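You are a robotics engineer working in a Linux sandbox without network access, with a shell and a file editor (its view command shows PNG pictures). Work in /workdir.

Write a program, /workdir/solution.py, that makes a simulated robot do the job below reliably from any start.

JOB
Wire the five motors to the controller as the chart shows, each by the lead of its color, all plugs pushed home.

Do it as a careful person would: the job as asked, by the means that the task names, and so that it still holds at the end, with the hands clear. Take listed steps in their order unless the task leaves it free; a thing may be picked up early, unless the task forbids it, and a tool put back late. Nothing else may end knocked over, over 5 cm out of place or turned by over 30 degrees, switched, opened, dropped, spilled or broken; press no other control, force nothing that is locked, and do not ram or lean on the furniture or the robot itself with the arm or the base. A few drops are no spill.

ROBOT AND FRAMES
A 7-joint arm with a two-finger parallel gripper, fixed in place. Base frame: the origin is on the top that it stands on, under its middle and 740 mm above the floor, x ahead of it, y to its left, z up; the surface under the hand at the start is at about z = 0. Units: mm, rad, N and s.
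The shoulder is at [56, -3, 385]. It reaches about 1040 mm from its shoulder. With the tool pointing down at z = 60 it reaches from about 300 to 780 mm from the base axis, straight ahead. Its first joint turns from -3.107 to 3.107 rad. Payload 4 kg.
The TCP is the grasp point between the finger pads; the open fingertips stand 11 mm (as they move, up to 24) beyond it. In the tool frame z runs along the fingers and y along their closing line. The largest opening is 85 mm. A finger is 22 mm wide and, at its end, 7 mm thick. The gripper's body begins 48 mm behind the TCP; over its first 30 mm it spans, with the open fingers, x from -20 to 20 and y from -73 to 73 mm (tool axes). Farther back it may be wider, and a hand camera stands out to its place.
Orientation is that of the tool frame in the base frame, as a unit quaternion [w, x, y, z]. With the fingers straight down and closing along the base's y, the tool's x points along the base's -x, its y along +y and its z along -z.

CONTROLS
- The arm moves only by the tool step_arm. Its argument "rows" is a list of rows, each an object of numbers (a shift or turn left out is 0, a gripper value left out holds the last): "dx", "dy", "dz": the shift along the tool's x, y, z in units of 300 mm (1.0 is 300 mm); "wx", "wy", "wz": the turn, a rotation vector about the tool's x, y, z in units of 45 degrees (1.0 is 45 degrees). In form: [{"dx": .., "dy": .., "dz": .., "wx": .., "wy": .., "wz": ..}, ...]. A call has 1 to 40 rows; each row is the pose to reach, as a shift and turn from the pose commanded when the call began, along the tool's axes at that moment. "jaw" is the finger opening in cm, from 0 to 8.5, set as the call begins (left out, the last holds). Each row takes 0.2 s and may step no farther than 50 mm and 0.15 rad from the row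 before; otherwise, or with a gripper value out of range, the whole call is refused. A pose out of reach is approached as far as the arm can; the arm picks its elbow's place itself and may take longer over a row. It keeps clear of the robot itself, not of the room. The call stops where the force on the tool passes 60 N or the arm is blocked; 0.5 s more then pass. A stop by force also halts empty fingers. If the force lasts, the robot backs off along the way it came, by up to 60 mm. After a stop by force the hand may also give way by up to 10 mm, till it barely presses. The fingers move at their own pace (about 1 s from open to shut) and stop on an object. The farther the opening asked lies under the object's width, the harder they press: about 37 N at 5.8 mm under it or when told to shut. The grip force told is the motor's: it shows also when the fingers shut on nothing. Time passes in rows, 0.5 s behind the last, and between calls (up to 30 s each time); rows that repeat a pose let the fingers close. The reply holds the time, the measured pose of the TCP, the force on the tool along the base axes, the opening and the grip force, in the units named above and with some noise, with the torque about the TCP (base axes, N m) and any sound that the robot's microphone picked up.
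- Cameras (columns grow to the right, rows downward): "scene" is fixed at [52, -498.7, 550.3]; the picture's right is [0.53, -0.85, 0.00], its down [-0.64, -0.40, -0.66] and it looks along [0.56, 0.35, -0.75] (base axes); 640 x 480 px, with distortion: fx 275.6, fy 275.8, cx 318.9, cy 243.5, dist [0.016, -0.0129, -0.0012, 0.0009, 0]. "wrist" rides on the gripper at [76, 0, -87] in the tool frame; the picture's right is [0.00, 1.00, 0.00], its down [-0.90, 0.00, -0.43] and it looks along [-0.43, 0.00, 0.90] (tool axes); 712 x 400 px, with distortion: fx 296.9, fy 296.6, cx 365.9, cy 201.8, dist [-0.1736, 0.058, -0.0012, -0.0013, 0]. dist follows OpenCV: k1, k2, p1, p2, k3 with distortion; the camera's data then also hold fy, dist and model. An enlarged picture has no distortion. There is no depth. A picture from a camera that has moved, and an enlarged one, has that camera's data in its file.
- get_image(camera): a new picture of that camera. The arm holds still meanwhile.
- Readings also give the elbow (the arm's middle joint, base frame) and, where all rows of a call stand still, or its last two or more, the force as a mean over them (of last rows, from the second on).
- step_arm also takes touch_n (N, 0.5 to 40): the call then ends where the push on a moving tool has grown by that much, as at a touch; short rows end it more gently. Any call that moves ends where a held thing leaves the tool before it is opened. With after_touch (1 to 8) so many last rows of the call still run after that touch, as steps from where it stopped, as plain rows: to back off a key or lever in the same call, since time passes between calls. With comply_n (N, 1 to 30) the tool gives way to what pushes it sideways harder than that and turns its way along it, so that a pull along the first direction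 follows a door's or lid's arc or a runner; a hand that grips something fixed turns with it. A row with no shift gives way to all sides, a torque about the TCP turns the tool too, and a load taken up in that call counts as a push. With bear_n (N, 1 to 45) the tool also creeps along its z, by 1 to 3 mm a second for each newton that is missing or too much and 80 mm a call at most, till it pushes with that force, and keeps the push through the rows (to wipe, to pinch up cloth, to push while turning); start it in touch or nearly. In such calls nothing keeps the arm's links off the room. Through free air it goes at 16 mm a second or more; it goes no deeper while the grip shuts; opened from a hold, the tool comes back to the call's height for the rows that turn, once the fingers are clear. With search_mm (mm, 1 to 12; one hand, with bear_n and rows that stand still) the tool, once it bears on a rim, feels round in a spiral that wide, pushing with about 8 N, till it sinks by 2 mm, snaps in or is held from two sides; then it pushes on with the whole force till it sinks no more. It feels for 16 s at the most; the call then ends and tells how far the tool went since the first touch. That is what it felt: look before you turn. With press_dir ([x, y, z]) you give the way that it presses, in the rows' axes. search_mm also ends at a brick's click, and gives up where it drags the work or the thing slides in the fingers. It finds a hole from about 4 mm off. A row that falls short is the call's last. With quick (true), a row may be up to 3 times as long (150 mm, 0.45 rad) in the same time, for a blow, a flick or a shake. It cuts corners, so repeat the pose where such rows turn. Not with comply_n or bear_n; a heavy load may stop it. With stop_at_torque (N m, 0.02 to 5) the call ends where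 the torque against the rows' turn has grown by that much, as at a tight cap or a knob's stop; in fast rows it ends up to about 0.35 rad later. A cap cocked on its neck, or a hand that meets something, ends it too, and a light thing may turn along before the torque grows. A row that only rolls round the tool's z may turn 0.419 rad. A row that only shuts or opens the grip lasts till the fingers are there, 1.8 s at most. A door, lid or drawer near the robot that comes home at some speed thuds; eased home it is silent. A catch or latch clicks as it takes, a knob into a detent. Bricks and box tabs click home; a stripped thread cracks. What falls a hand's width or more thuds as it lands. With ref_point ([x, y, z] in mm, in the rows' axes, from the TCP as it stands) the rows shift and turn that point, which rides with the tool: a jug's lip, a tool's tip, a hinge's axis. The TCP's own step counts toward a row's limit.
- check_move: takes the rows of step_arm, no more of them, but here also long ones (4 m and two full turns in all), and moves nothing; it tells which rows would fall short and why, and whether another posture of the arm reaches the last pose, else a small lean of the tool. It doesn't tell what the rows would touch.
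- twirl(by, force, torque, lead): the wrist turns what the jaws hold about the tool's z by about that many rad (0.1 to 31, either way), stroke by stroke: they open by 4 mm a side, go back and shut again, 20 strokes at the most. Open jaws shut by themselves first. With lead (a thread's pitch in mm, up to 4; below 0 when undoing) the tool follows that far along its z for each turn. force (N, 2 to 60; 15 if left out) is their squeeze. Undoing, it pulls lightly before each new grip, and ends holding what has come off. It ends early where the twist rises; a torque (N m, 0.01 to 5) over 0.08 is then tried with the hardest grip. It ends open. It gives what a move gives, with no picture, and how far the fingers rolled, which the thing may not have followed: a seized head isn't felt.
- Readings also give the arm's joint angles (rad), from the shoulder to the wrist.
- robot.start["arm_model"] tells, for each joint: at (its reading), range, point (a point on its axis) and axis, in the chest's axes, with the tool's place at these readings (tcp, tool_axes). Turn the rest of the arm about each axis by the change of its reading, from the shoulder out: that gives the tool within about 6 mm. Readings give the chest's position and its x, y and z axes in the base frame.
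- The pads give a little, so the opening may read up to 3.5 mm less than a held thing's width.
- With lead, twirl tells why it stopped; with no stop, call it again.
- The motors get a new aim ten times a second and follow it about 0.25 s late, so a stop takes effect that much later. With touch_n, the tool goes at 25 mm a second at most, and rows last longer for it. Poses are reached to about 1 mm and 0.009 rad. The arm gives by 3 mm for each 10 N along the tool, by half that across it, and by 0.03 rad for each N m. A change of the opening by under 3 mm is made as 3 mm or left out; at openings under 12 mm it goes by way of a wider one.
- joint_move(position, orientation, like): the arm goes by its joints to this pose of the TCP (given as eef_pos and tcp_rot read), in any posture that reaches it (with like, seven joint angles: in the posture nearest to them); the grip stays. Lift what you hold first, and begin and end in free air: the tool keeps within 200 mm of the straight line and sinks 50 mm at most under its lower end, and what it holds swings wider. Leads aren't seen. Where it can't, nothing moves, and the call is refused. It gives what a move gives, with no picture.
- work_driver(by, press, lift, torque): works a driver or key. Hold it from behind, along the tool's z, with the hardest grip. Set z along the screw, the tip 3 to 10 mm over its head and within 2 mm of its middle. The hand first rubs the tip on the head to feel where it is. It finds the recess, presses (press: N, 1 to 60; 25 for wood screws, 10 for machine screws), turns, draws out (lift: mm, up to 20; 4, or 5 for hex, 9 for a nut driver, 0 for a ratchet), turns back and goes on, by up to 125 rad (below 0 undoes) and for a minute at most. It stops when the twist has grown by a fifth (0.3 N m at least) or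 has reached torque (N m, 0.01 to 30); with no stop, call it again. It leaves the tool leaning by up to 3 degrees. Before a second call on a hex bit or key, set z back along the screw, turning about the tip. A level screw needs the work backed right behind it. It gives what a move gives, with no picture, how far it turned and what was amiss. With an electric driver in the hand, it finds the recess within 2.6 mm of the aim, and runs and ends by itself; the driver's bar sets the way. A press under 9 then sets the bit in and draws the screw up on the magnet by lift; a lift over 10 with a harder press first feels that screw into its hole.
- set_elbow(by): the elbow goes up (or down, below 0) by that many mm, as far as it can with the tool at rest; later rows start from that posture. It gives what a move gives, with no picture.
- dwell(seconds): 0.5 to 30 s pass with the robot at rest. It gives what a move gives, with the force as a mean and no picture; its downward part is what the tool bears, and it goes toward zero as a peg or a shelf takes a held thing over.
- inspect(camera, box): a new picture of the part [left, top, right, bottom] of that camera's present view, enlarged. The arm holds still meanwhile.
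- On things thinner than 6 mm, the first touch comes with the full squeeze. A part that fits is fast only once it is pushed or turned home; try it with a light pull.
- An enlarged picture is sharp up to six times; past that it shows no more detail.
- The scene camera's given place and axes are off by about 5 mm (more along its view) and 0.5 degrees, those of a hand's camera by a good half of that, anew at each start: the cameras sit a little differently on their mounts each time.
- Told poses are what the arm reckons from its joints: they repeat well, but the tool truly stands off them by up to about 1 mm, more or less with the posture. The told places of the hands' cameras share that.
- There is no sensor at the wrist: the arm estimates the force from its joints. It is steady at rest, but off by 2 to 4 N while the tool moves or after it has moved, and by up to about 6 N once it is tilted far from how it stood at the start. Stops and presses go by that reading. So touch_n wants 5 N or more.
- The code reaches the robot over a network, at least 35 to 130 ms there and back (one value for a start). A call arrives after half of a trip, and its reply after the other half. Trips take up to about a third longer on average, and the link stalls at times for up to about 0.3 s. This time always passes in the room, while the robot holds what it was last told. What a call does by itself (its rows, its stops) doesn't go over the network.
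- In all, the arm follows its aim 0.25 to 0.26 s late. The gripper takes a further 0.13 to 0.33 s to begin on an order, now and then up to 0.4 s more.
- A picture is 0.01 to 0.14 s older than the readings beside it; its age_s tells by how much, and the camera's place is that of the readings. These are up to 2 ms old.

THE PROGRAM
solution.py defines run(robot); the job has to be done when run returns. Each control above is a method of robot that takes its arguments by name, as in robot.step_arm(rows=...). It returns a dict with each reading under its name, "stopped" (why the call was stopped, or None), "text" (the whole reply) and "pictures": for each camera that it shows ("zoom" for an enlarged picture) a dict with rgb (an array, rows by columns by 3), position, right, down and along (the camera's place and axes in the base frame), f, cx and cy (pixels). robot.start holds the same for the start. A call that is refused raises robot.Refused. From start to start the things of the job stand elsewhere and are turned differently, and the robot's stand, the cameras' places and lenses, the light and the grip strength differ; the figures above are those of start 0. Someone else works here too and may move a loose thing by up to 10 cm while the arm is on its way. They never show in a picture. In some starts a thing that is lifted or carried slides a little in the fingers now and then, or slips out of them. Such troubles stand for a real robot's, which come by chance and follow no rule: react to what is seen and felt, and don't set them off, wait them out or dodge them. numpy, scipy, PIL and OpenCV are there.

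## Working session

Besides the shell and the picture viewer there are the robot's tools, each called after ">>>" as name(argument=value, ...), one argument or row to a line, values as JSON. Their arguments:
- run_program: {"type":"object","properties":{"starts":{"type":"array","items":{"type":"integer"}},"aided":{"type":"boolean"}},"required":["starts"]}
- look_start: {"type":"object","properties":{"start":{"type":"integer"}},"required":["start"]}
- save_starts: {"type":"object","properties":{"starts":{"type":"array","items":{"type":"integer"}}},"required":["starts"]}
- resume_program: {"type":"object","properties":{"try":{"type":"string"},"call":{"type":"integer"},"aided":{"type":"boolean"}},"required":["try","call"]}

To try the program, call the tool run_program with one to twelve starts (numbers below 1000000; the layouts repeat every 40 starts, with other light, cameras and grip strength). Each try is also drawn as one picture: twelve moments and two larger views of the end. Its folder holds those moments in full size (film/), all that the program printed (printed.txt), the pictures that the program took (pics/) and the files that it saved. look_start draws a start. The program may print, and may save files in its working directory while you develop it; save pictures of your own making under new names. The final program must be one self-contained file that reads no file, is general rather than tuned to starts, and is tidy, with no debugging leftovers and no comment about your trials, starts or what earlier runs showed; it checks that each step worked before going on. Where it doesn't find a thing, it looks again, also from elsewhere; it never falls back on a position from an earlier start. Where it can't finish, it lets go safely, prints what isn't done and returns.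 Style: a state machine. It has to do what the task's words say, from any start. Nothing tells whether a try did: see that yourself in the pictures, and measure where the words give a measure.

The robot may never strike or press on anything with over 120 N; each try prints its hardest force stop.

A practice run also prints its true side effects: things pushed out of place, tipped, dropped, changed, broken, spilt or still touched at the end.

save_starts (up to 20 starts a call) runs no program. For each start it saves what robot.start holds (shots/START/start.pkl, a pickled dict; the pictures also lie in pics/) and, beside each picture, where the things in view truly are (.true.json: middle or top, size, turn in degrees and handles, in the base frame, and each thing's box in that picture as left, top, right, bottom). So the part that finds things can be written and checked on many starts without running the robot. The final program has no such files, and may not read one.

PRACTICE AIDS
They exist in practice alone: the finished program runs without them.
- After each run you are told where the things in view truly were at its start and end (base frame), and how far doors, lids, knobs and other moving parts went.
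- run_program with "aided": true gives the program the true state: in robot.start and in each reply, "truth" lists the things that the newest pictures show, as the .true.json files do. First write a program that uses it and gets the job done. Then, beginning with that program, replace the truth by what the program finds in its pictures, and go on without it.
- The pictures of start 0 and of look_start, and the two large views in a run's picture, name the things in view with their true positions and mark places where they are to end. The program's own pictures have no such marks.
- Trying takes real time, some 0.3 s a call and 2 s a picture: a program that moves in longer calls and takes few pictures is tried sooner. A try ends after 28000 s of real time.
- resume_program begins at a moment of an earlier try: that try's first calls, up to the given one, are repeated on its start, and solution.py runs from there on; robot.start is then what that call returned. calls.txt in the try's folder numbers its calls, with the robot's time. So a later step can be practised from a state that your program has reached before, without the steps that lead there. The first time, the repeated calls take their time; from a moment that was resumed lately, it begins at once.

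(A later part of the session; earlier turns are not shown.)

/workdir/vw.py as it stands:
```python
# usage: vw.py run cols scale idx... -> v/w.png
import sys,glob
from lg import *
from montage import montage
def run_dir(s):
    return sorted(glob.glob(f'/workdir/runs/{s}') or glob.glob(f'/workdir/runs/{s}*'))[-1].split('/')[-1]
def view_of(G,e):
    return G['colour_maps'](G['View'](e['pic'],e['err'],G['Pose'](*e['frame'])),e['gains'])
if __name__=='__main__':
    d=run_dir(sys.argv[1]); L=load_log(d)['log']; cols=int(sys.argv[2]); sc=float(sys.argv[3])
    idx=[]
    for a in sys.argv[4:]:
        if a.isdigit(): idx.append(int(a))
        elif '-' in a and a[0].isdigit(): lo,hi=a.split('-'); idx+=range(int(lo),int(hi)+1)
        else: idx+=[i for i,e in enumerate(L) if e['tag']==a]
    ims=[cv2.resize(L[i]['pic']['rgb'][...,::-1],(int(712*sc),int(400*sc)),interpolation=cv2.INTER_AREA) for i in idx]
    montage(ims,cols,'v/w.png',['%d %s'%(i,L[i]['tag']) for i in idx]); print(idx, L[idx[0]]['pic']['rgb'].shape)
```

```bash
cd /workdir && md5sum solution.py old/solution_final_055.py && wc -l src/*.py && ls tries 2>/dev/null | tail -5; ls | head -80
```

```text
50ae309208a66ba0beaa4346eccd6411  solution.py
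50ae309208a66ba0beaa4346eccd6411  old/solution_final_055.py
   153 src/a_geom.py
    54 src/b_colour.py
   149 src/c_rig.py
    80 src/c_text.py
   259 src/d_plug.py
   204 src/e_arm.py
   150 src/f_bench.py
   437 src/g_plan.py
   489 src/h_job.py
  1975 total
ba0.py
base.py
benches.pkl
build.sh
cam.py
chk.py
colstat.py
dev_common.py
dev_job.py
ed.py
lg.py
mkx.py
montage.py
old
pics
pushes.py
rigfind.py
rigs.pkl
runs
shots
showlog.py
solution.py
src
start0
t_3d.py
t_al.py
t_boot.py
t_boot2.py
t_cast.py
t_cast2.py
t_cast3.py
t_cast4.py
t_cast5.py
t_ch.py
t_cl.py
t_col.py
t_cov.py
t_dims.py
t_edge.py
t_elb.py
t_find.py
t_h2.py
t_h3.py
t_h4.py
t_haul.py
t_haul2.py
t_held.py
t_j.py
t_j2.py
t_lay.py
t_model.py
t_n.py
t_n2.py
t_ord.py
t_ord2.py
t_p.py
t_ped.py
t_plug.py
t_plug2.py
t_rig.py
t_seat.py
t_st.py
t_top.py
t_u.py
t_x.py
tb.py
tr.py
v
vv.py
vw.py
x1.py
x2.py
x3.py
x4.py
x5.py
x6.py
x7.py
x8.py
```

```bash
cd /workdir && cat src/g_plan.py
```

```text
# ---------------------------------------------------------------- what the hand must keep clear of

FINGER_END = 24.0
PAD_CORNERS = grid([-11, 11], [0], [FINGER_END - 13, FINGER_END])
# how far the fingers are open to take a plug by its body or its boot, the cord next to it, or the cord's bow
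OPENINGS = {"body": 26.0, "boot": 14.0, "cord": 12.0, "bow": 20.0}
# boxes as (x0, x1, y0, y1, top): the rig and the chart behind it in the rig frame, the robot's stand in its own
RIG_BOXES = np.array([(-98, 98, 0, 80, CONTROLLER_TOP), (*RAIL_ENDS, 0, 42, 23), (-450, 550, 85, 500, 275)]
                     + [box for x in MOTORS_X for box in ((x - 12, x + 12, -11, 0, 46), (x - 21, x + 21, 0, 42, 60),
                                                          (x - 11, x + 11, 10, 32, 86), (x - 21, x + 21, 38, 52, 126))])
STAND_BOXES = np.array([(-120, 120, -135, 260, 105), (0, 120, -60, 60, 450)])
PLUG_BOXES = np.array([(-13, NOSE_TIP, -9.5, 9.5, 7), (-20, -13, -4, 4, 4)])


@functools.lru_cache
def hand_points(opening):
    """Points all over the hand and its camera in the tool frame, with some room to spare above the pads."""
    half = opening / 2
    blocks = [(-11, 11, half, half + 7, 0, FINGER_END), (-15, 15, half, half + 17, -18, 0),
              (-16, 16, half, half + 34, -40, -18), (-23, 23, 0, max(68, half + 34), -92, -44),
              (-42, 42, 0, 46, -230, -72), (52, 102, 0, 24, -112, -62), (-66, -40, 0, 26, -160, -100),
              (40, 104, 0, 50, -220, -160)]
    points = []
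    for block in np.reshape(blocks, (-1, 3, 2)):
        pitch = 7 if block[2, 0] > -50 else 15
        solid = grid(*[np.linspace(low, high, int((high - low) / pitch) + 2) for low, high in block])
        points.append(solid[((solid == block[:, 0]) | (solid == block[:, 1])).any(1)])
    points = np.concatenate(points)
    return np.r_[points, points * [1, -1, 1]]


def in_boxes(points, boxes):
    x, y, z = points[points[:, 2] < boxes[:, 4].max()].T[..., None]
    inside = (x > boxes[:, 0]) & (x < boxes[:, 1]) & (y > boxes[:, 2]) & (y < boxes[:, 3]) & (z < boxes[:, 4])
    return bool(inside.any())


def tip_height(tool, opening):
    """How far the lowest corner of the fingertips is above the bench."""
    return tool.p[2] + tool.R[2, 2] * FINGER_END - np.abs(tool.R[2, :2]) @ [11, opening / 2 + 7]


def grasp_pose(handle, axes, opening, front, depth):
    """The tool with these axes in a handle's frame, its pads reaching front mm along it and depth mm below it.

    Where the bench is in the way they reach less deep."""
    corners = PAD_CORNERS @ axes.T
    down = axes[:, 2] * [0, 1, 1] / -axes[2, 2]
    tool = handle @ Pose(down * (depth + corners[:, 2].min()) + [front - corners[:, 0].max(), 0, 0], axes)
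    way = handle.R @ down
    return tool.shifted(way * max(0, -tip_height(tool, opening)) / way[2])


def bite(handle, tool):
    """How far the closed pads reach below a handle's middle."""
    return -handle.into(tool.out(PAD_CORNERS))[:, 2].min()


def snag_cost(points, tool, opening):
    """What speaks against a grasp for the cords that the fingers would land on or, worse, catch."""
    x, y, z = tool.into(points).T
    weights = ramp(FINGER_END - z, -1.5, 2.5) * np.where(np.abs(y) < opening / 2 + 2, 1.0, 0.5)
    return weights[(np.abs(x) < 12) & (np.abs(y) < opening / 2 + 8)].sum() / 4


# ---------------------------------------------------------------- what to do next

BENCH_MIDDLE = np.array([30.0, -135.0, 0.0])
HOVER = 60.0
STANDOFF = 50.0
# a plug's nose that lies beyond this line may catch under the sockets
NEAR_SOCKETS = -17.0
HANGING_HEIGHT = 385.0
WIRED_DEPTH = 140.0
BOOT_FRONT, BOOT_ADVANCE = -15.0, 5.0
# The pads square a plug's body, so only a hand that holds the round boot can roll to reach farther.
BODY_LEANS = (0.0, 0.15, 0.3, 0.45)
BOOT_ROLLS = (0.0, -0.08, 0.08, -0.16, 0.16, -0.23, 0.23, -0.3, 0.3)
MOVING_GRIPS = grid([0, np.pi], [0, -0.25, 0.25, -0.5, 0.5, -0.75], [0, -0.25, 0.25])
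# A rolled hand's pads meet too high for a cord on the bench, so there it turns askew and leans farther instead.
HAULING_GRIPS = grid([0, np.pi], [0, -0.25, 0.25, -0.5, 0.5, -0.75, -0.95], [0, -0.35, 0.35])
# Ways to lay a hanging lead down toward its right socket, in rad and in mm from that socket: the hand's
# heading, its way and its place at first, and the place and heading at which the other plug comes to rest.
LAYINGS = [(0.35, 0.35, (-200, -149), (-190, -145), 2.93), (-0.17, -0.17, (-170, -120), (-198, -97), 2.7),
           (-0.7, -0.7, (-130, -120), (-150, -75), 2.3), (0.35, -0.7, (-130, -110), (-165, -122), 2.57),
           (0.75, -0.17, (-160, -105), (-175, -148), 2.83)]
# the costs of laying a plug down elsewhere, and of hauling at a lead's bow or unplugging it to begin anew
MOVING_COST, LAST_RESORT_COST = 5.0, 8.5
# about what laying the rest of the lead adds to the cost of its first plug
FIRST_PLUG_COST = 3.0
# the costs of a wired cord over a loose plug, and on top of that over both plugs of a lead
COVERED_PLUG_COST, COVERED_LEAD_COST = 12.0, 40.0
CLOSE_LOOK_SWINGS = np.array([[0, -0.3, 0], [0.38, 0, 0], [0, 0.3, 0]])


@dataclass(eq=False)
class Plan:
    """Take a part of a lead with the tool in a pose; then put the plug into a socket, or else lay it down better.

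    handle is the pose of what is taken, length its distance from the plug, and laying the way through the air."""
    cost: float
    plug: Plug = None
    part: str = "body"
    tool: Pose = None
    handle: Pose = None
    socket: int = None
    length: float = 0.0
    laying: tuple = ()
    last_resort: bool = False

    @property
    def opening(self):
        return OPENINGS[self.part]

    @property
    def laying_key(self):
        """What tells this way of laying the lead from the others."""
        return self.socket, tuple(self.laying[0].p)


def cheapest(plans, possible=lambda plan: True):
    return next(filter(possible, sorted(filter(None, plans), key=lambda plan: plan.cost)), None)


class Planner:
    """Chooses poses that the arm can reach without touching anything."""

    def __init__(self, arm, wiring, seated):
        self.arm, self.wiring, self.seated = arm, wiring, seated
        self.failures = []
        self.misses = Counter()
        self.fumbles = Counter()
        self.layings_used = Counter()

    # ---- where the hand can be

    def touches(self, tool, opening, plugs=()):
        points = tool.out(hand_points(opening))
        plugged = [box for x, y, _ in SOCKETS[list(self.seated)]
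                   for box in ((x - 9, x + 9, y - 24, y, 41), (x - 5, x + 5, y - 50, y, 38))]
        return (points[:, 2].min() < -1 or in_boxes(points, np.vstack([RIG_BOXES, *plugged]))
                or in_boxes(self.arm.frame.out(points), STAND_BOXES)
                or any(in_boxes(plug.plan_view.into(points), PLUG_BOXES) for plug in plugs))

    def allows(self, tool, margin=4.0, opening=OPENINGS["body"], plugs=()):
        return (self.arm.can_reach(tool, margin) and abs(self.arm.twist(tool)) < LARGEST_TWIST
                and not self.touches(tool, opening, plugs))

    def allows_grasp(self, tool, opening, plugs=()):
        near = [plug for plug in plugs if np.linalg.norm(plug.pose.p - tool.p) < 150]
        return (self.allows(tool, 4, opening, near)
                and all(self.allows(tool.shifted(-back * tool.R[:, 2]), 0, opening) for back in (20, 40, HOVER)))

    def allows_plugging(self, grip, socket, opening, margin):
        """A margin below zero forgives that much of reach and room."""
        tool = (seat_pose(SOCKETS[socket]) @ grip.inverse()).shifted(min(margin, 0) * AHEAD)
        return self.allows(tool, margin, opening) and self.allows(tool.shifted(-STANDOFF * AHEAD), 0, opening)

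    def tilted(self, pose, about, swings=np.zeros((1, 3))):
        """A pose swung about a point in some ways, all of them tilted as far as reach and room demand, or []."""
        pivot = unit(np.cross(about - self.arm.shoulder, UP))
        tilts = sorted(grid(np.linspace(-0.8, 0.8, 21), [0, 0.2, 0.4, 0.6]), key=lambda tilt: np.hypot(*tilt))
        for size, (angle, lean) in itertools.product((1, 0.6), tilts):
            poses = [pose.turned(pivot * angle + [lean, 0, 0] + size * swing, about) for swing in swings]
            if all(self.allows(each, 12) for each in poses):
                return poses
        return []

    def viewpoints(self, target, height, behind, swings=np.zeros((1, 3))):
        """Poses with the camera above and behind a target."""
        axes = hand_axes(np.pi / 2)
        return self.tilted(Pose(target + height * UP - behind * AHEAD - axes @ self.arm.mount.p, axes), target, swings)

    def aloft(self, place, height, heading):
        point = np.r_[place[:2], height]
        return self.tilted(Pose(point, hand_axes(heading)), point)

    def route(self, goal):
        """Poses that lead to a goal over everything that is in the way."""
        here, opening = self.arm.pose, max(OPENINGS["boot"], round(self.arm.opening))
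        for height in (85, 110, 140, 190, 260, 340):
            route = [pose.shifted(UP * max(0, height - pose.p[2])) for pose in (here, goal)] + [goal]
            steps = [step for step in self.arm.path(route, 25) if step.p[2] > height - 1]
            if not any(self.touches(step.shifted(-10 * UP), opening) for step in steps):
                break
        return route

    def way_up(self, plan, tool):
        """Poses that raise a plug from just over the bench, drawing it away from a cord that lies across it."""
        plug, along = plan.plug, plan.plug.plan_view.R[:, 0]
        if plug.covered > 3 and plug.cover.mean() > -5:
            if self.allows(tool.shifted(-30 * along + 20 * UP), 0, plan.opening):
                return [tool.shifted(-30 * along + 45 * UP)]
        elif plug.covered > 3:
            for distance in (40, 28, 16):
                if (plug.pose.out([NOSE_TIP + distance, 0, 0])[1] < NEAR_SOCKETS
                        and self.allows(tool.shifted((distance + 15) * along), 0, plan.opening)):
                    return [tool.shifted(distance * along + height * UP) for height in (0, 45)]
        return [tool.shifted(45 * UP)]

    # ---- ways to take a lead

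    def free_sockets(self, colour):
        return [socket for socket in self.wiring[colour] if socket not in self.seated]

    def setback(self, part, place):
        """What earlier failures with the same part at this place add to a plan's cost."""
        return 3.0 * sum(part == other and np.linalg.norm(place - there) < 12 for other, there in self.failures)

    def plugging_plan(self, plug, socket, others=()):
        """The best way to take a plug so that it can go into a socket, or None."""
        plans = []
        for roll, lean, skew, front, depth in itertools.product(
                plug.body_rolls, BODY_LEANS, (0, -0.2, 0.2), (7.5, 5.0), (7, 2)):
            frame = plug.frame(roll).turned(UP * skew, plug.pose.p)
            tool = grasp_pose(frame, hand_axes(0, lean), OPENINGS["body"], front, depth)
            cost = (1.5 * lean + 3 * abs(skew) + (7.5 - front) / 8 + ramp(bite(frame, tool), 4, 1) * (1 + 4 * lean)
                    + 2 * abs(plug.pitch) + abs(roll) + 4 * abs(plug.roll - roll) + plug.covered / 25)
            if bite(frame, tool) > 0.5:
                plans.append(Plan(cost, plug, "body", tool, frame, socket))
        for roll in BOOT_ROLLS if plug.covered < 10 and abs(plug.pitch) < 0.45 else ():
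            tool = grasp_pose(plug.pose, hand_axes(0, 0, roll), OPENINGS["boot"], BOOT_FRONT, 9)
            cost = 1.5 + 2 * abs(roll) + 4 * abs(plug.pitch) + 2 * abs(plug.roll) + plug.covered / 8
            if bite(rolled(plug.pose, roll), tool) > 1.2 and tool.R[2, 2] < -0.75:
                plans.append(Plan(cost, plug, "boot", tool, plug.pose, socket))
        for plan in plans:
            plan.cost += (snag_cost(plug.around, plan.tool, plan.opening) + self.setback(plan.part, plug.pose.p)
                          + self.misses[socket, plan.part])

        def possible(plan):
            grip = (plan.tool.inverse() @ plan.handle).shifted([3 * (plan.part == "boot"), 0, 0])
            return (self.allows_plugging(grip, socket, plan.opening, 8)
                    and self.allows_grasp(plan.tool, plan.opening, others))

        return cheapest(plans, possible)

    def moving_plan(self, plug, others):
        """The best way to take a plug or its cord just to lay it down elsewhere, or None."""
        # each hold: its cost, the part, its length from the plug, a frame to grasp in, the pads' front, the handle
        roll_to_undo = np.clip(plug.roll, -1, 1)
        holds = [(4 * abs(plug.roll - roll), "body", 0.0, plug.frame(roll), 9.0, plug.frame(roll))
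                 for roll in plug.body_rolls]
        holds += [(0.5 + 3 * abs(roll - roll_to_undo / 2), "boot", 0.0, plug.frame(roll), BOOT_FRONT + 1,
                   plug.frame(roll_to_undo)) for roll in {0, roll_to_undo / 2}]
        holds += [(1.5 + length / 50, "cord", length, place, 11.0, place) for length, place in plug.cord if length > 36]
        plans = []
        for base, part, length, frame, front, handle in holds:
            for (flip, lean, roll), depth in itertools.product(MOVING_GRIPS, (9, 3.5)):
                tool = grasp_pose(frame, hand_axes(flip, lean, roll), OPENINGS[part], front, depth)
                cost = (base + abs(lean) + 4 * abs(roll) + max(0, 2 - bite(frame, tool)) + self.setback(part, handle.p)
                        + (depth < 5) * (0.8 + 3 * abs(lean)) + snag_cost(plug.around, tool, OPENINGS[part]))
                plans.append(Plan(MOVING_COST + cost, plug, part, tool, handle, None, length))
        return cheapest(plans, lambda plan: self.allows_grasp(plan.tool, plan.opening, others))

    def hauling_plan(self, colour, bench):
        """The best way to take a loose lead by its bow, far from the middle of the bench, or None."""
        others = np.vstack([points for other, points in bench.points.items() if other != colour])
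        plans = []
        for place in bench.stretches(colour):
            near = others[np.linalg.norm(others - place.p, axis=1) < 30]
            base = (self.setback("bow", place.p) + len(near) / 15
                    + max(0, 4 - np.linalg.norm(place.p - BENCH_MIDDLE) / 100))
            for flip, lean, skew in HAULING_GRIPS:
                frame = place.turned(UP * skew, place.p)
                tool = grasp_pose(frame, hand_axes(flip, lean), OPENINGS["bow"], 11.0, 9)
                cost = base + abs(lean) + 3 * abs(skew)
                plans.append(Plan(cost, Plug(colour, frame, seen_close=True), "bow", tool, frame))
        return cheapest(plans, lambda plan: self.allows_grasp(plan.tool, plan.opening, bench.plugs))

    def unplugging_plan(self, socket, gap=0.0):
        """The best way to take a plug that is in a socket so that it can go in again, or None."""
        colour = self.seated.pop(socket)
        plan = self.plugging_plan(Plug(colour, seat_pose(SOCKETS[socket] - gap * AHEAD), seen_close=True), socket)
        self.seated[socket] = colour
        if plan and plan.part == "boot":
            # this plug can't give way, so the fingers come down well behind its body
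            back = -BOOT_ADVANCE * AHEAD
            return replace(plan, tool=plan.tool.shifted(back), handle=plan.handle.shifted(back))
        return plan

    def last_resort(self, colour, bench):
        """For a lead whose loose plugs can't be used: haul it to a better place or, if it is begun, unplug it."""
        if len(self.free_sockets(colour)) == 2:
            plan = self.hauling_plan(colour, bench)
        else:
            plan = self.unplugging_plan(next(socket for socket in self.wiring[colour] if socket in self.seated))
            if plan:
                self.add_laying(plan, None, bench)
        return plan and replace(plan, cost=LAST_RESORT_COST, last_resort=True)

    # ---- keeping the leads out of each other's way

    def covering(self, colour, plug):
        """How likely the lead's cord, once it is wired, hangs over this plug."""
        left, right = sorted(SOCKETS[list(self.wiring[colour]), 0])
        x, y = plug.pose.p[:2]
        legs = np.hypot(min(abs(x - left), abs(x - right)), max(0, -WIRED_DEPTH - y))
        bottom = np.hypot(max(left - x, x - right, 0), y + WIRED_DEPTH)
        return max(np.exp(-(min(legs, bottom) / 28) ** 2), 0.15 * (left < x < right))

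    def order_costs(self, bench):
        """For each lead, what speaks against wiring it next; a lead that is begun comes first."""
        untouched = [colour for colour in self.wiring if len(self.free_sockets(colour)) == 2]
        harm = {}
        for first, later in itertools.permutations(untouched, 2):
            covers = [self.covering(first, plug) for plug in bench.plugs if plug.colour == later]
            harm[first, later] = COVERED_PLUG_COST * sum(covers) + COVERED_LEAD_COST * min(covers, default=0)
        costs = {colour: np.inf if colour in untouched else 0.0 for colour in self.wiring}
        for order in itertools.permutations(untouched) if untouched else ():
            cost = 12 + sum(harm[pair] for pair in itertools.combinations(order, 2))
            costs[order[0]] = min(cost, costs[order[0]])
        return costs

    def effort(self, plug, socket):
        """About what it will cost to get a plug from its place into a socket."""
        plan = self.plugging_plan(plug, socket)
        near_stand = np.linalg.norm((plug.pose.p - self.arm.shoulder)[:2]) < 220
        return min(plan.cost, 4.0) if plan else 4.0 + 4 * near_stand

    def add_laying(self, plan, twin, bench):
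        """For a lead's first plug: leave the other one lying, or lift the whole lead and lay it down on top."""
        mouth, colour = SOCKETS[plan.socket] * [1, 1, 0], plan.plug.colour
        second = next(socket for socket in self.wiring[colour] if socket != plan.socket)
        side = np.sign(mouth[0] - SOCKETS[second, 0])
        seated = seat_pose(SOCKETS[plan.socket]) @ plan.handle.inverse() @ plan.tool
        end, options = plan.plug.end, []
        plan.cost += 5 * (end == -side)
        if (twin and end == side and side * (mouth[0] - twin.pose.p[0]) > 35
                and np.linalg.norm(twin.pose.p - mouth) < 230 and np.linalg.norm(plan.plug.pose.p - mouth) < 180
                and self.arm.turns_directly(plan.tool, seated)):
            options.append((self.effort(twin, second), ()))

        def mirrored(angle):
            return angle if side > 0 else np.pi - angle

        for heading, way, start, rest, rest_heading in LAYINGS:
            start, rest = (mouth * [1, 0, 0] + [side * x, y, 0] for x, y in (start, rest))
            poses = [self.aloft(start + along * level(mirrored(way)), height, mirrored(heading))
                     for along, height in ((0, HANGING_HEIGHT), (0, 330), (120, 230))]
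            laying = tuple(itertools.chain(*poses))
            if all(poses) and all(self.arm.turns_directly(pose, seated) for pose in laying):
                resting = Plug(colour, flat_pose(*rest[:2], mirrored(rest_heading), BODY_HALF[2]))
                on_plugs = sum(np.linalg.norm(plug.pose.p - rest) < 45 for plug in bench.plugs if plug.colour != colour)
                cost = (1 + 2 * (plan.part == "boot") + 10 * bench.clutter(rest, 40, colour) + on_plugs
                        + 2 * self.layings_used[replace(plan, laying=laying).laying_key])
                options.append((cost + self.effort(resting, second), laying))
        cost, plan.laying = min(options, key=lambda option: option[0], default=(8.0, ()))
        plan.cost += cost

    def plans_for(self, plug, bench, ceiling):
        """What can be done with a plug for less than a ceiling. A plan without a tool pose asks for a closer look."""
        others = [other for other in bench.plugs if other is not plug]
        twin = next((other for other in others if other.colour == plug.colour), None)
        free = self.free_sockets(plug.colour)
        plans = list(filter(None, (self.plugging_plan(plug, socket, others) for socket in free)))
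        handy = [plan for plan in plans if plan.cost < MOVING_COST and (
            len(free) == 1 or plug.end * (SOCKETS[plan.socket, 0] - SOCKETS[free, 0].mean()) >= 0)]
        for plan in plans:
            if len(free) == 2 and plan.cost < ceiling:
                self.add_laying(plan, twin, bench)
        extra = FIRST_PLUG_COST * (len(free) == 2) + self.fumbles[plug.colour]
        if not handy and MOVING_COST + extra < ceiling:
            move = self.moving_plan(plug, others) if plug.seen_close else Plan(MOVING_COST + 1, plug)
            plans += [replace(move, cost=move.cost + extra)] if move else []
        return [replace(plan, cost=plan.cost + self.setback("look", plug.pose.p)) for plan in plans]

    def choose(self, bench):
        """The cheapest next step, or None."""
        order, best = self.order_costs(bench), Plan(np.inf)
        for colour in sorted(filter(self.free_sockets, order), key=order.get):
            plans = []
            ceiling = best.cost - order[colour]
            for plug in bench.plugs:
                if plug.colour == colour and ceiling > 0:
                    plans += self.plans_for(plug, bench, ceiling)
                    ceiling = min([ceiling] + [plan.cost for plan in plans])
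            extra = FIRST_PLUG_COST * (len(self.free_sockets(colour)) == 2)
            resort = LAST_RESORT_COST + 2 * extra < ceiling and self.last_resort(colour, bench)
            plans += [replace(resort, cost=resort.cost + 2 * extra)] if resort else []
            best = cheapest([best] + [replace(plan, cost=plan.cost + order[colour]) for plan in plans])
        return best if best.plug else None

    def cord_strain(self, plan, plug):
        """What speaks against a pose for a plug whose cord comes from a socket; inf if it would be taut or looped.

        A plug that didn't lie flat wants its cord drawn out, so that loops and twists can leave it."""
        for socket in set(self.wiring[plan.plug.colour]) & set(self.seated):
            anchor = seat_pose(SOCKETS[socket])
            x, y, _ = plug.p - anchor.out([-21, 0, 0])
            natural = -np.pi / 2 + 1.8 * np.arctan2(x, -y)
            bends = np.linalg.norm(anchor.out([-56, 0, 0]) - plug.out([-56 - max(plan.length - 45, 0), 0, 0]))
            slack = CORD_LENGTH - 85 - plan.length - bends
            twisted = plan.plug.seen_close and abs(plan.plug.roll) > 0.4
            toward = np.sign(SOCKETS[self.free_sockets(plan.plug.colour)[0], 0] - anchor.p[0])
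            if slack < 0 or bends < 70 or toward * x < 30:
                return np.inf
            return abs(wrap(heading_of(plug.R[:, 0]) - natural)) + twisted * slack / 25
        return abs(wrap(heading_of(plug.R[:, 0]) - np.pi / 2)) / 2

    def laying_toward(self, tool, handle):
        """Poses from which a hanging lead is laid out along the bench, up to where its handle is to rest."""
        trailing = handle.out([-200, 0, 0])[0] - handle.p[0]
        x = min(handle.p[0] + np.array([-210, 210]),
                key=lambda x: abs(x - handle.p[0] - trailing) + 4 * max(0, abs(x - BENCH_MIDDLE[0]) - 170))
        poses = [self.aloft([x, BENCH_MIDDLE[1]], height, self.arm.split(tool)[0]) for height in (HANGING_HEIGHT, 300)]
        return tuple(itertools.chain(*poses)) if all(poses) else ()

    def resting_place(self, plan, grip, bench):
        """The tool's pose for laying down what it holds (grip, in the tool frame), clear and within easy reach."""
        colour, held = plan.plug.colour, self.arm.pose @ grip
        free = self.free_sockets(colour)
        others = [other for other in bench.plugs if other is not plan.plug]
        places = []
        for x, y, swing in grid(range(-280, 340, 15), range(-175, -69, 15), np.linspace(-1.65, 1.65, 7)):
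            plug = flat_pose(x, y, np.pi / 2 + swing, BODY_HALF[2])
            if plug.out([-30 - plan.length, 0, 0])[1] > -215:
                reach = np.linalg.norm((plug.p - self.arm.shoulder)[:2])
                moved = np.linalg.norm((plug.p - plan.plug.pose.p)[:2])
                places.append((max(0, abs(reach - 490) - 150) / 25 + np.linalg.norm(plug.p - held.p) / 200
                               + np.linalg.norm(SOCKETS[free] - plug.p, axis=1).min() / 200
                               + self.cord_strain(plan, plug) + 3 * (moved < 30 and plan.socket is None)
                               + sum(self.setback(part, plug.p) for part in ("body", "boot")), plug))
        best = (np.inf, None)
        for cost, plug in sorted(places, key=lambda place: place[0]):
            if cost >= best[0]:
                break
            cost += 25 * bench.clutter(plug.out([-10, 0, 0]), 42, colour)
            cost += 3 * sum(np.linalg.norm(other.pose.p - plug.p) < 45 for other in others)
            tool = (plug @ Pose([-plan.length, 0, -4 * (plan.part in ("cord", "bow"))], np.eye(3))) @ grip.inverse()
            tool = tool.shifted(UP * max(0, -tip_height(tool, plan.opening)))
            cost += 6 * (not self.arm.turns_directly(self.arm.pose, tool))
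            if cost < best[0] and self.allows_grasp(tool, plan.opening, others):
                cost += min(self.effort(Plug(colour, plug), socket) for socket in free)
                best = min(best, (cost, tool), key=lambda item: item[0])
        return best[1]
```

```bash
cd /workdir && sed -n 1,520p src/h_job.py
```

```text
# ---------------------------------------------------------------- the job

MOST_GRASPS = 40
MOST_REMEDIES = 8
MOST_MISHAPS = 3
# how far a plug that snapped in may seem to stand out, before and after it is pressed once more
SNUG_GAP, LARGEST_GAP = 1.4, 3.0
PULL_LIMIT = 12.0
SMALL_CONTORTION, LARGE_CONTORTION = 0.35, 1.2
HIGH_POSE = Pose([40, -200, 400], hand_axes(np.pi / 2))
# the openings at which the fingers hold each part
HOLDING = {"body": (16.5, 22.5), "boot": (5.0, 9.0), "cord": (1.0, 6.0), "bow": (1.0, 6.0)}
SQUARELY_HELD = 18.6
SHEDDING_OPENING = 60.0
# forces in N, and turns about the socket's mouth that free a nose which has caught
PRESSES = [(10, (0, 0, 0)), (20, (0, 0, 0)), (28, (0, 0, 0)), (28, (0, -0.07, 0)), (28, (0, 0.07, 0)),
           (28, (0.07, 0, 0)), (34, (0, 0, 0))]
FIRM_PRESSES = PRESSES[:3] + [(36, (0, 0, 0)), (36, (0, -0.07, 0)), (36, (0, 0.07, 0)), (44, (0, 0, 0))]
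PUSH_OFFSETS = [UP * z for z in (0, 1.2, -1.2)]
# other places to look from when a look was in vain: (shift along the rail, height, and zoom or distance)
CHART_VARIANTS = [(0, 330, 1.6), (70, 300, 2.0), (-70, 300, 2.0), (160, 360, 1.6), (-160, 360, 1.6), (0, 270, 1.2)]
SURVEY_VARIANTS = [(0, 330, 80), (-80, 280, 110), (80, 280, 40), (0, 420, 100)] * 2


class Job:
    """The state machine: each state is a method that returns the next one."""

    def __init__(self, robot):
        self.robot = robot
        self.arm = Arm(robot)
        self.rig = None
        self.socket_views = []
        self.wiring = {}
        self.seated = {}
        self.planner = Planner(self.arm, self.wiring, self.seated)
        self.bench = self.plan = self.grip = self.socket = self.mouth = None
        self.grasps = self.vain_surveys = self.held_opening = self.pushes = self.mishaps = 0
        self.tries = Counter()
        self.remedies = Counter()
        self.gaps = {}
        self.snapped = set()

    def run(self):
        state = self.find_rig
        while state:
            try:
                state = state()
            except Exception as mishap:
                print(f"The step {state.__name__} broke off: {mishap}")
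                self.mishaps += 1
                state = self.report if state in (self.let_go, self.leave) else self.let_go

    # ---- helpers

    def go(self, goal, **options):
        """Travel to a pose over everything in the way; False if the tool didn't get there."""
        arm = self.arm
        for again in (True, False):
            if not arm.move(*self.planner.route(goal), rest=1, **options) and "touch_n" in options:
                return False
            if arm.is_at(goal):
                return True
            if again and not arm.is_gripping and arm.contortion() > LARGE_CONTORTION:
                self.straighten()
        return False

    def straighten(self):
        """Bring the arm back to its plain posture; if it is far from that, high over the bench."""
        arm = self.arm
        if arm.contortion() < LARGE_CONTORTION:
            arm.straighten(arm.pose)
        else:
            arm.move(arm.pose.shifted(UP * max(0, 240 - arm.pose.p[2])), HIGH_POSE)
            arm.straighten(HIGH_POSE)

    def look_at(self, target, height, behind, zoom=None):
        for pose in self.planner.viewpoints(target, height, behind):
            self.go(pose)
        return self.arm.look(target, zoom) if zoom else self.arm.look()

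    def face(self, eye, target, lean):
        """Bring the camera to about this place, the hand leaning toward the rig."""
        axes = hand_axes(np.pi / 2, lean)
        for pose in self.planner.tilted(Pose(eye - axes @ self.arm.mount.p, axes), np.array(target, float)):
            self.go(pose)

    def withdraw(self, opening):
        """Let go, and draw the fingers back along themselves."""
        self.arm.grip(opening + 1)
        clear = self.arm.pose @ Pose([0, 0, -25], np.eye(3))
        self.arm.move(clear, clear.shifted(35 * UP), pace=15)

    def hoist(self, laying):
        """Lift a whole lead clear of the others, and take it through the poses from which it is laid down."""
        arm = self.arm
        clear = np.minimum(arm.pose.p, [np.inf, -100, np.inf])
        aloft = self.planner.aloft(clear, HANGING_HEIGHT, arm.split(arm.pose)[0]) or laying
        return (arm.move(aloft[0], pace=25, touch_n=PULL_LIMIT) and arm.move(laying[0], pace=16, rest=1)
                and arm.move(*laying[1:], pace=20))

    def failed(self):
        self.planner.failures.append((self.plan.part, self.plan.handle.p))

    def is_holding(self):
        """Whether the opening fits the part; to move a lead, the cord next to it will do as well."""
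        low, high = HOLDING[self.plan.part]
        return (HOLDING["cord"][0] if self.socket is None else low) < self.arm.opening < high

    def seat_tool(self, mouth):
        return seat_pose(mouth) @ self.grip.inverse()

    def grip_is_good(self, view):
        """Whether the plug alone is in the fingers and can go in as it is held; its body is measured anew."""
        arm, plan = self.arm, self.plan
        pose = arm.pose @ self.grip
        if not self.is_holding():
            return False
        if plan.part == "boot":
            pose = boot_held_plug(view, plan.plug.colour, pose, arm.pose)
            if pose is None or arm.opening < max(6.8, self.held_opening - 0.7):
                return False
        else:
            pose, found = held_plug(view, plan.plug.colour, pose, HELD if plan.plug.lies_flat else HELD_ASKEW)
            if found < 0.6 or arm.opening > SQUARELY_HELD or crossed_share(view, plan.plug.colour, pose) > 0.08:
                return False
        self.grip = arm.pose.inverse() @ pose
        return self.planner.allows_plugging(self.grip, self.socket, plan.opening, -3)

    # ---- getting to know the place

    def find_rig(self):
        arm = self.arm
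        score, rig = max((find_rig(View(picture)) for picture in self.robot.start["pictures"].values()),
                         key=lambda guess: guess[0])
        here = arm.pose
        arm.move(here.shifted(UP * max(0, 340 - here.p[2])))
        lookouts = [Pose(rig.out([30, -50, 340]), hand_axes(heading_of(rig.R[:, 1])))] if score > SURE_RIG else []
        bearing = arm.bearing(arm.pose)
        for swing in (0, 0.7, -0.7, 1.4, -1.4, 2.1, -2.1):
            way = bearing * (1 - min(1, abs(swing))) + swing
            lookouts += [Pose(arm.shoulder * [1, 1, 0] + 430 * level(way) + 400 * UP, hand_axes(way + np.pi + side))
                         for side in (-1.2, 1.2)]
        for lookout in lookouts:
            arm.move(lookout, rest=1)
            score, self.rig = find_rig(arm.look())
            if score > SURE_RIG and self.calibrated():
                return self.align
        print("The controller and the motors were not found.")
        return self.report

    def calibrated(self):
        """Look at the sockets from several sides, and work in the rig's frame if they are where it has them."""
        arm = self.arm

        def at(x, y, z, swing=0.0):
            return Pose(self.rig.out([x, y, z]), hand_axes(heading_of(self.rig.R[:, 1]) + swing))

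        arm.move(at(30, -70, max(340, arm.pose.p[2])), at(30, -40, 250), rest=1)
        view = arm.look()
        score, self.rig = find_rig(view)
        if score > SURE_RIG:
            arm.gains = white_balance(view, self.rig.out(BENCH_PATCH))
            views = self.socket_views = []
            for swing, distance, z in ((0, 110, 150), (-0.6, 75, 80), (0, 60, 75), (0.6, 75, 80)):
                arm.move(at(distance * np.sin(swing), -distance * np.cos(swing), z, swing), rest=2)
                views.append(arm.look(self.rig.out(SOCKETS[2]), 2.5))
            rig, error, agreeing = calibrate(views, self.rig)
            if agreeing >= 9:
                arm.frame, arm.camera_error = rig, error
                return True
        arm.move(arm.pose.shifted(UP * (400 - arm.pose.p[2])))
        return False

    def align(self):
        """Look at the motors' sockets at both ends of the rail, which settles its heading."""
        arm = self.arm
        for view in self.socket_views:
            view.told = arm.frame.inverse() @ view.told
        ends = [self.look_at(motors.mean(0), 150, 150, 2.3) for motors in (SOCKETS[5:7], SOCKETS[7:])]
        correction, error, agreeing = calibrate(self.socket_views + ends, BASE)
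        if agreeing >= 9:
            arm.frame, arm.camera_error = arm.frame @ correction, error
        return self.read_chart

    def read_chart(self):
        """Match the letters on the chart with those on the controller and behind the motors."""
        arm = self.arm
        arm.grip(WIDEST_OPENING)
        for shift, height, zoom in CHART_VARIANTS:
            self.face([30 + shift / 3, -215, height], [30, 30, 90], 0.6)
            views = [arm.look([x, 30, 90], 3.0) for x in (-178, 0, 210)]
            letters = [socket_letter(views, socket) for socket in range(len(SOCKETS))]
            self.face([30 + shift / 2, -130, height + 70], [30 + shift, 220, 130], 0.75)
            self.wiring.update(read_wiring(arm.look([30 + shift, 220, 130], zoom), letters) or {})
            if self.wiring:
                arm.grip(OPENINGS["body"])
                return self.survey
        print("The chart could not be read.")
        return self.leave

    # ---- choosing

    def survey(self):
        """Look over the bench; after a look in vain, from other places."""
        if "pop" in self.arm.heard:
            self.arm.heard.discard("pop")
            self.gaps.clear()
            return self.check_all
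        if len(self.seated) == len(SOCKETS):
            return self.check_all
        shift, height, behind = SURVEY_VARIANTS[self.vain_surveys]
        spots = [np.array([x + shift, -135, 0]) for x in (-200, 40, 280)]
        views = []
        for spot in spots if self.arm.pose.p[0] < 40 else spots[::-1]:
            views.append(self.look_at(spot, height, behind))
            if len(views) == 2 and self.arm.contortion() > SMALL_CONTORTION:
                self.straighten()
        wanted = {colour: len(self.planner.free_sockets(colour)) for colour in self.wiring}
        self.bench = Bench(views, {colour: count for colour, count in wanted.items() if count}, self.seated)
        return self.choose

    def choose(self):
        if self.grasps >= MOST_GRASPS:
            return self.leave
        self.plan = self.planner.choose(self.bench)
        if self.plan is None or self.plan.last_resort and self.vain_surveys < 2:
            self.vain_surveys += 1
            return self.survey if self.vain_surveys < len(SURVEY_VARIANTS) else self.leave
        return self.grasp if self.plan.plug.seen_close else self.look_closely

    def look_closely(self):
        """See from three sides how the chosen plug lies now, and what is next to it."""
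        old, views = self.plan.plug, []
        centre = old.plan_view.out([-15, 0, 0])
        for pose in self.planner.viewpoints(centre, 185, 32, CLOSE_LOOK_SWINGS):
            if self.go(pose):
                views.append(self.arm.look(centre, 1.7))
        if len(views) < 3:
            old.seen_close = True
            return self.choose
        found, pose = resting_plug(views, old.colour, old.pose.p)
        if found < 0.5:
            self.grasps += 1
            self.planner.failures.append(("look", old.pose.p))
            self.planner.fumbles[old.colour] += 1
            return self.survey
        if pose.p[2] < 7 and pose.R[2, 2] > 0.998:
            pose = flat_pose(*pose.p[:2], heading_of(pose.R[:, 0]), BODY_HALF[2])
        plugs = self.bench.plugs
        plugs[plugs.index(old)] = Plug(old.colour, pose, cord_points(views, centre), True, old.end)
        return self.choose

    # ---- handling

    def grasp(self):
        arm, plan = self.arm, self.plan
        self.grasps += 1
        self.vain_surveys = self.pushes = self.held_opening = 0
        self.planner.fumbles[plan.plug.colour] = 0 if plan.last_resort else self.planner.fumbles[plan.plug.colour] + 1
        self.socket = plan.socket
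        self.gaps.clear()
        tool, down = plan.tool, plan.tool.R[:, 2]
        planned = tip_height(tool, plan.opening)
        if not self.go(tool.shifted(-HOVER * down)):
            self.failed()
            return self.survey
        arm.grip(plan.opening)
        arm.move(tool.shifted(-30 * down), pace=15, rest=1)
        touched = not arm.move(tool.shifted(4 * (planned < 0.5) * down), pace=3, rest=1, touch_n=6)
        height = tip_height(arm.pose, plan.opening)
        if height > max(planned + 2, plan.handle.p[2] - 1):
            self.failed()
            self.withdraw(plan.opening)
            return self.survey
        handle = plan.handle.shifted(UP * height * (touched and height < 2))
        if plan.part == "boot" and plan.socket is not None:
            # bring the fingers' edges up against the plug's back, which then takes the push
            advance = BOOT_ADVANCE * plan.plug.plan_view.R[:, 0]
            arm.move(arm.pose.shifted(0.5 * UP + advance), pace=2, rest=1)
            handle = handle.shifted(advance / 2)
        elif touched and height > 2:
            arm.move(arm.pose.shifted(UP))
        arm.grip(0)
        self.held_opening = arm.opening
        grip = arm.pose.inverse() @ handle
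        self.grip = between_pads(grip) if plan.part == "body" else Pose(grip.p * [1, 0, 1], grip.R)
        if not self.is_holding():
            self.failed()
            self.withdraw(max(plan.opening, arm.opening + 5))
            return self.rise
        return self.unplug if plan.socket in self.seated else self.lift

    def unplug(self):
        """Pull a plug straight out of its socket."""
        arm = self.arm
        pulled = arm.move(arm.pose.shifted(-20 * AHEAD), pace=3, rest=1, touch_n=40)
        if not (pulled and self.is_holding()):
            arm.move(self.plan.tool)
            self.withdraw(self.plan.opening)
            return self.check_seat
        del self.seated[self.socket]
        self.snapped.discard(self.socket)
        arm.heard.discard("pop")
        arm.move(arm.pose.shifted(-30 * AHEAD), pace=10)
        return self.carry

    def lift(self):
        """Raise the plug, drawing it out from under the sockets or a cord that lies on it, and see how it is held."""
        arm, plan = self.arm, self.plan
        x, y, _ = plan.plug.pose.out(PLUG_PARTS["nose"][0]).max(0)
        out = arm.pose.shifted(2 * UP - AHEAD * max(0, y - NEAR_SOCKETS) * (RAIL_ENDS[0] < x < RAIL_ENDS[1]))
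        clear = out @ Pose([0, 0, -13], np.eye(3))
        lifted = arm.move(out, clear, *self.planner.way_up(plan, clear), pace=5, rest=1, touch_n=PULL_LIMIT)
        if lifted and plan.socket is not None and self.grip_is_good(arm.look((arm.pose @ self.grip).p, 3.4)):
            return self.carry
        self.failed()
        return self.lay_down

    def carry(self):
        """Bring the plug to a place before its socket, if need be with the whole lead hanging from it."""
        arm, plan = self.arm, self.plan
        seat = self.seat_tool(SOCKETS[self.socket])
        above = seat.shifted(-(STANDOFF + 5) * AHEAD + 45 * UP)
        if plan.laying:
            self.planner.layings_used[plan.laying_key] += 1
            arrived = self.hoist(plan.laying + (above,))
        else:
            arrived = self.go(above, pace=25)
        if arrived:
            return self.line_up
        self.failed()
        return self.lay_down

    def line_up(self):
        """Find the plug and the socket's mouth in one picture, from where the nose shows against the bench."""
        arm, self.mouth = self.arm, SOCKETS[self.socket]
        standoff = self.seat_tool(self.mouth).shifted(-STANDOFF * AHEAD)
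        arrived = arm.move(standoff, pace=12, rest=2) and arm.is_at(standoff)
        view = arm.look(self.mouth - 46 * AHEAD, 2.7)
        if not (arrived and self.grip_is_good(view)):
            self.failed()
            return self.lay_down
        pixel = find_socket(view, BASE, self.mouth, 3)
        if pixel is not None:
            ray = view.rays(pixel)[0]
            self.mouth = view.pose.p + ray * (ray @ (self.mouth - view.pose.p))
        return self.push

    def push(self):
        arm, plan, socket = self.arm, self.plan, self.socket
        mouth = self.mouth + PUSH_OFFSETS[self.tries[socket] // (1 + (plan.part == "boot")) % len(PUSH_OFFSETS)]
        seat = self.seat_tool(mouth)
        self.tries[socket] += 1
        self.pushes += 1
        arm.move(seat.shifted(-16 * AHEAD), seat.shifted(-13 * AHEAD), pace=8, rest=2)
        if arm.press(seat, AHEAD, mouth, PRESSES):
            self.snapped.add(socket)
        elif self.is_holding():
            # a plug that seems nearly in is only tried with a light pull
            pull = 8 if (seat.p - arm.pose.p) @ AHEAD < 5 else 30
            if arm.move(seat.shifted(-18 * AHEAD), pace=3, touch_n=pull) and self.is_holding():
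                if plan.part == "body" and self.pushes < len(PUSH_OFFSETS):
                    return self.line_up
                arm.move(seat.shifted(-STANDOFF * AHEAD), pace=12)
                self.planner.misses[socket, plan.part] += 1
                return self.lay_down
        self.seated[socket] = plan.plug.colour
        self.planner.fumbles[plan.plug.colour] = 0
        self.withdraw(plan.opening)
        return self.survey if socket in self.snapped else self.check_seat

    def lay_down(self):
        arm, plan = self.arm, self.plan
        if arm.opening > 1:
            place = self.planner.resting_place(plan, self.grip, self.bench) or plan.tool
            ahead = (place @ self.grip).R[:, 0] * min(plan.length, 45)
            # dragged along the bench, a loose lead would slip under the wired ones
            if plan.socket is None and self.seated and plan.plug.colour not in self.seated.values():
                laying = self.planner.laying_toward(place, place @ self.grip)
                if laying:
                    self.hoist(laying)
            if self.go(place.shifted(50 * UP + ahead), pace=25, touch_n=PULL_LIMIT):
                arm.move(place.shifted(15 * UP), pace=10)
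            else:
                place = Pose(np.r_[arm.pose.p[:2], place.p[2]], arm.pose.R)
            arm.move(place.shifted(0.5 * UP), pace=3, touch_n=6)
        self.withdraw(plan.opening + 9)
        return self.rise

    def rise(self):
        """Go up with the fingers upright and apart, so that a lead that has caught on one of them slides off."""
        arm = self.arm
        place, heading = np.minimum(arm.pose.p, [np.inf, -60, np.inf]), arm.split(arm.pose)[0]
        for swing in (0, 0.8, -0.8):
            arm.move(*self.planner.aloft(place, 130, heading + swing), pace=20)
            arm.grip(SHEDDING_OPENING)
            if arm.move(*self.planner.aloft(place, 240, heading + swing), pace=20, touch_n=PULL_LIMIT):
                break
        arm.grip(OPENINGS["body"])
        return self.survey

    # ---- making sure

    def check_seat(self):
        """Look whether a plug is in its socket, and how far it stands out."""
        socket = self.socket
        seat = seat_pose(SOCKETS[socket])
        for behind in (65, 30):
            gap = seated_plug(self.look_at(seat.p, 175, behind, 3.0), self.seated[socket], seat)
            if gap is not None:
                break
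        else:
            del self.seated[socket]
            self.snapped.discard(socket)
            self.gaps.pop(socket, None)
            return self.check_all
        pressed_again = socket in self.gaps
        self.gaps[socket] = gap
        if pressed_again and gap > LARGEST_GAP:
            self.snapped.discard(socket)
        if socket in self.snapped and (gap < SNUG_GAP or pressed_again) or self.remedies[socket] >= MOST_REMEDIES:
            return self.check_all
        self.remedies[socket] += 1
        return self.press_home if socket in self.snapped or self.remedies[socket] % 3 else self.begin_anew

    def press_home(self):
        """Push on the back of a plug that is part way in, with the fingers astride its boot."""
        arm, socket, opening = self.arm, self.socket, OPENINGS["boot"]
        seat, gap = seat_pose(SOCKETS[socket]), self.gaps[socket]
        tools = (grasp_pose(seat, hand_axes(0, 0, roll), opening, -BODY_HALF[0], 7) for roll in BOOT_ROLLS)
        for tool in filter(lambda tool: arm.can_reach(tool, 8), tools):
            behind = tool.shifted(-(gap + 4) * AHEAD)
            self.go(behind.shifted(-45 * tool.R[:, 2]))
            arm.grip(opening)
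            if arm.move(behind, pace=4, touch_n=8):
                arm.grip(9)
                if arm.press(tool, AHEAD, SOCKETS[socket], FIRM_PRESSES):
                    self.snapped.add(socket)
                arm.move(arm.pose.shifted(-2 * AHEAD))
            self.withdraw(opening)
            break
        return self.check_seat

    def begin_anew(self):
        """Set about pulling out a plug that won't go home, to put it in afresh."""
        self.plan = self.planner.unplugging_plan(self.socket, self.gaps[self.socket])
        return self.grasp if self.plan else self.check_seat

    def check_all(self):
        """Look at the plugs that haven't been seen in their sockets since the last one was handled."""
        unchecked = [socket for socket in self.seated if socket not in self.gaps]
        if unchecked:
            self.socket = min(unchecked, key=lambda socket: abs(SOCKETS[socket, 0] - self.arm.pose.p[0]))
            return self.check_seat
        return self.leave if len(self.seated) == len(SOCKETS) and "pop" not in self.arm.heard else self.survey

    # ---- ending

    def let_go(self):
        """Set down whatever is in the fingers, right where they are."""
        arm = self.arm
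        if arm.is_gripping:
            arm.move(arm.pose.shifted(-UP * tip_height(arm.pose, arm.opening)), pace=5, touch_n=6)
        self.withdraw(max(arm.opening, OPENINGS["body"]) - 1)
        if not self.wiring:
            return self.report
        return self.survey if self.mishaps < MOST_MISHAPS else self.leave

    def leave(self):
        for pose in self.planner.viewpoints(BENCH_MIDDLE, 380, 60):
            self.go(pose)
        return self.report

    def report(self):
        if not self.wiring:
            print("Not done: no lead is plugged in.")
        for colour, sockets in self.wiring.items():
            for socket, end in zip(sockets, ("controller", "motor")):
                if socket not in self.seated:
                    print(f"Not done: the {colour} lead is not plugged into the {end}.")
                elif socket not in self.snapped or self.gaps.get(socket, 0) > LARGEST_GAP:
                    print(f"Not done: the {colour} plug is not home in the {end}.")
        return None


def run(robot):
    Job(robot).run()
```

```bash
cd /workdir && cat tb.py && ls runs | tail -8 && wc -l runs/059_start157/printed.txt && grep -n "" runs/059_start157/printed.txt | cut -c1-220 | sed -n 150,330p
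```

```text
# brief trace: tb.py RUN from_t to_t
import sys,re
from vw import run_dir
L=open('runs/%s/trace.txt'%run_dir(sys.argv[1])).read().split('\n'); t=0; out=[]
for l in L:
    m=re.match(r'(\w+) #(\d+) t=(\d+)(.*)',l)
    if m: t=int(m[3])
    if not float(sys.argv[2])<=t<=float(sys.argv[3]): continue
    if m:
        pics=re.findall(r'p(\d+)',m[4]); s=dict(survey='\nSURVEY',look_closely='\n look',choose='').get(m[1],m[1]+('#'+m[2] if m[1]=='grasp' else ''))
        if m[1]=='survey': s+=' #%s t=%d'%(m[2],t)
        out.append(s+(' p'+pics[0] if pics else ''))
    else:
        l=l.strip()
        if l.startswith('plan'):
            if 'lean/roll' not in l: l=re.sub(r' z6.*','(look)',l)
            l='\n  '+l.replace('lean/roll ','').replace(' body 0',' body').replace(' boot 0',' boot')
        l=re.sub(r' prior.*','',l); l=re.sub(r'F \[.*?\] [\d.]+ r\d+: T','T',l)
        out.append(l)
print(' '.join(out))
056_start166
056_start168
056_start169
057_start169
058_start169
059_start157
059_start163
059_start169
4 runs/059_start157/printed.txt
```

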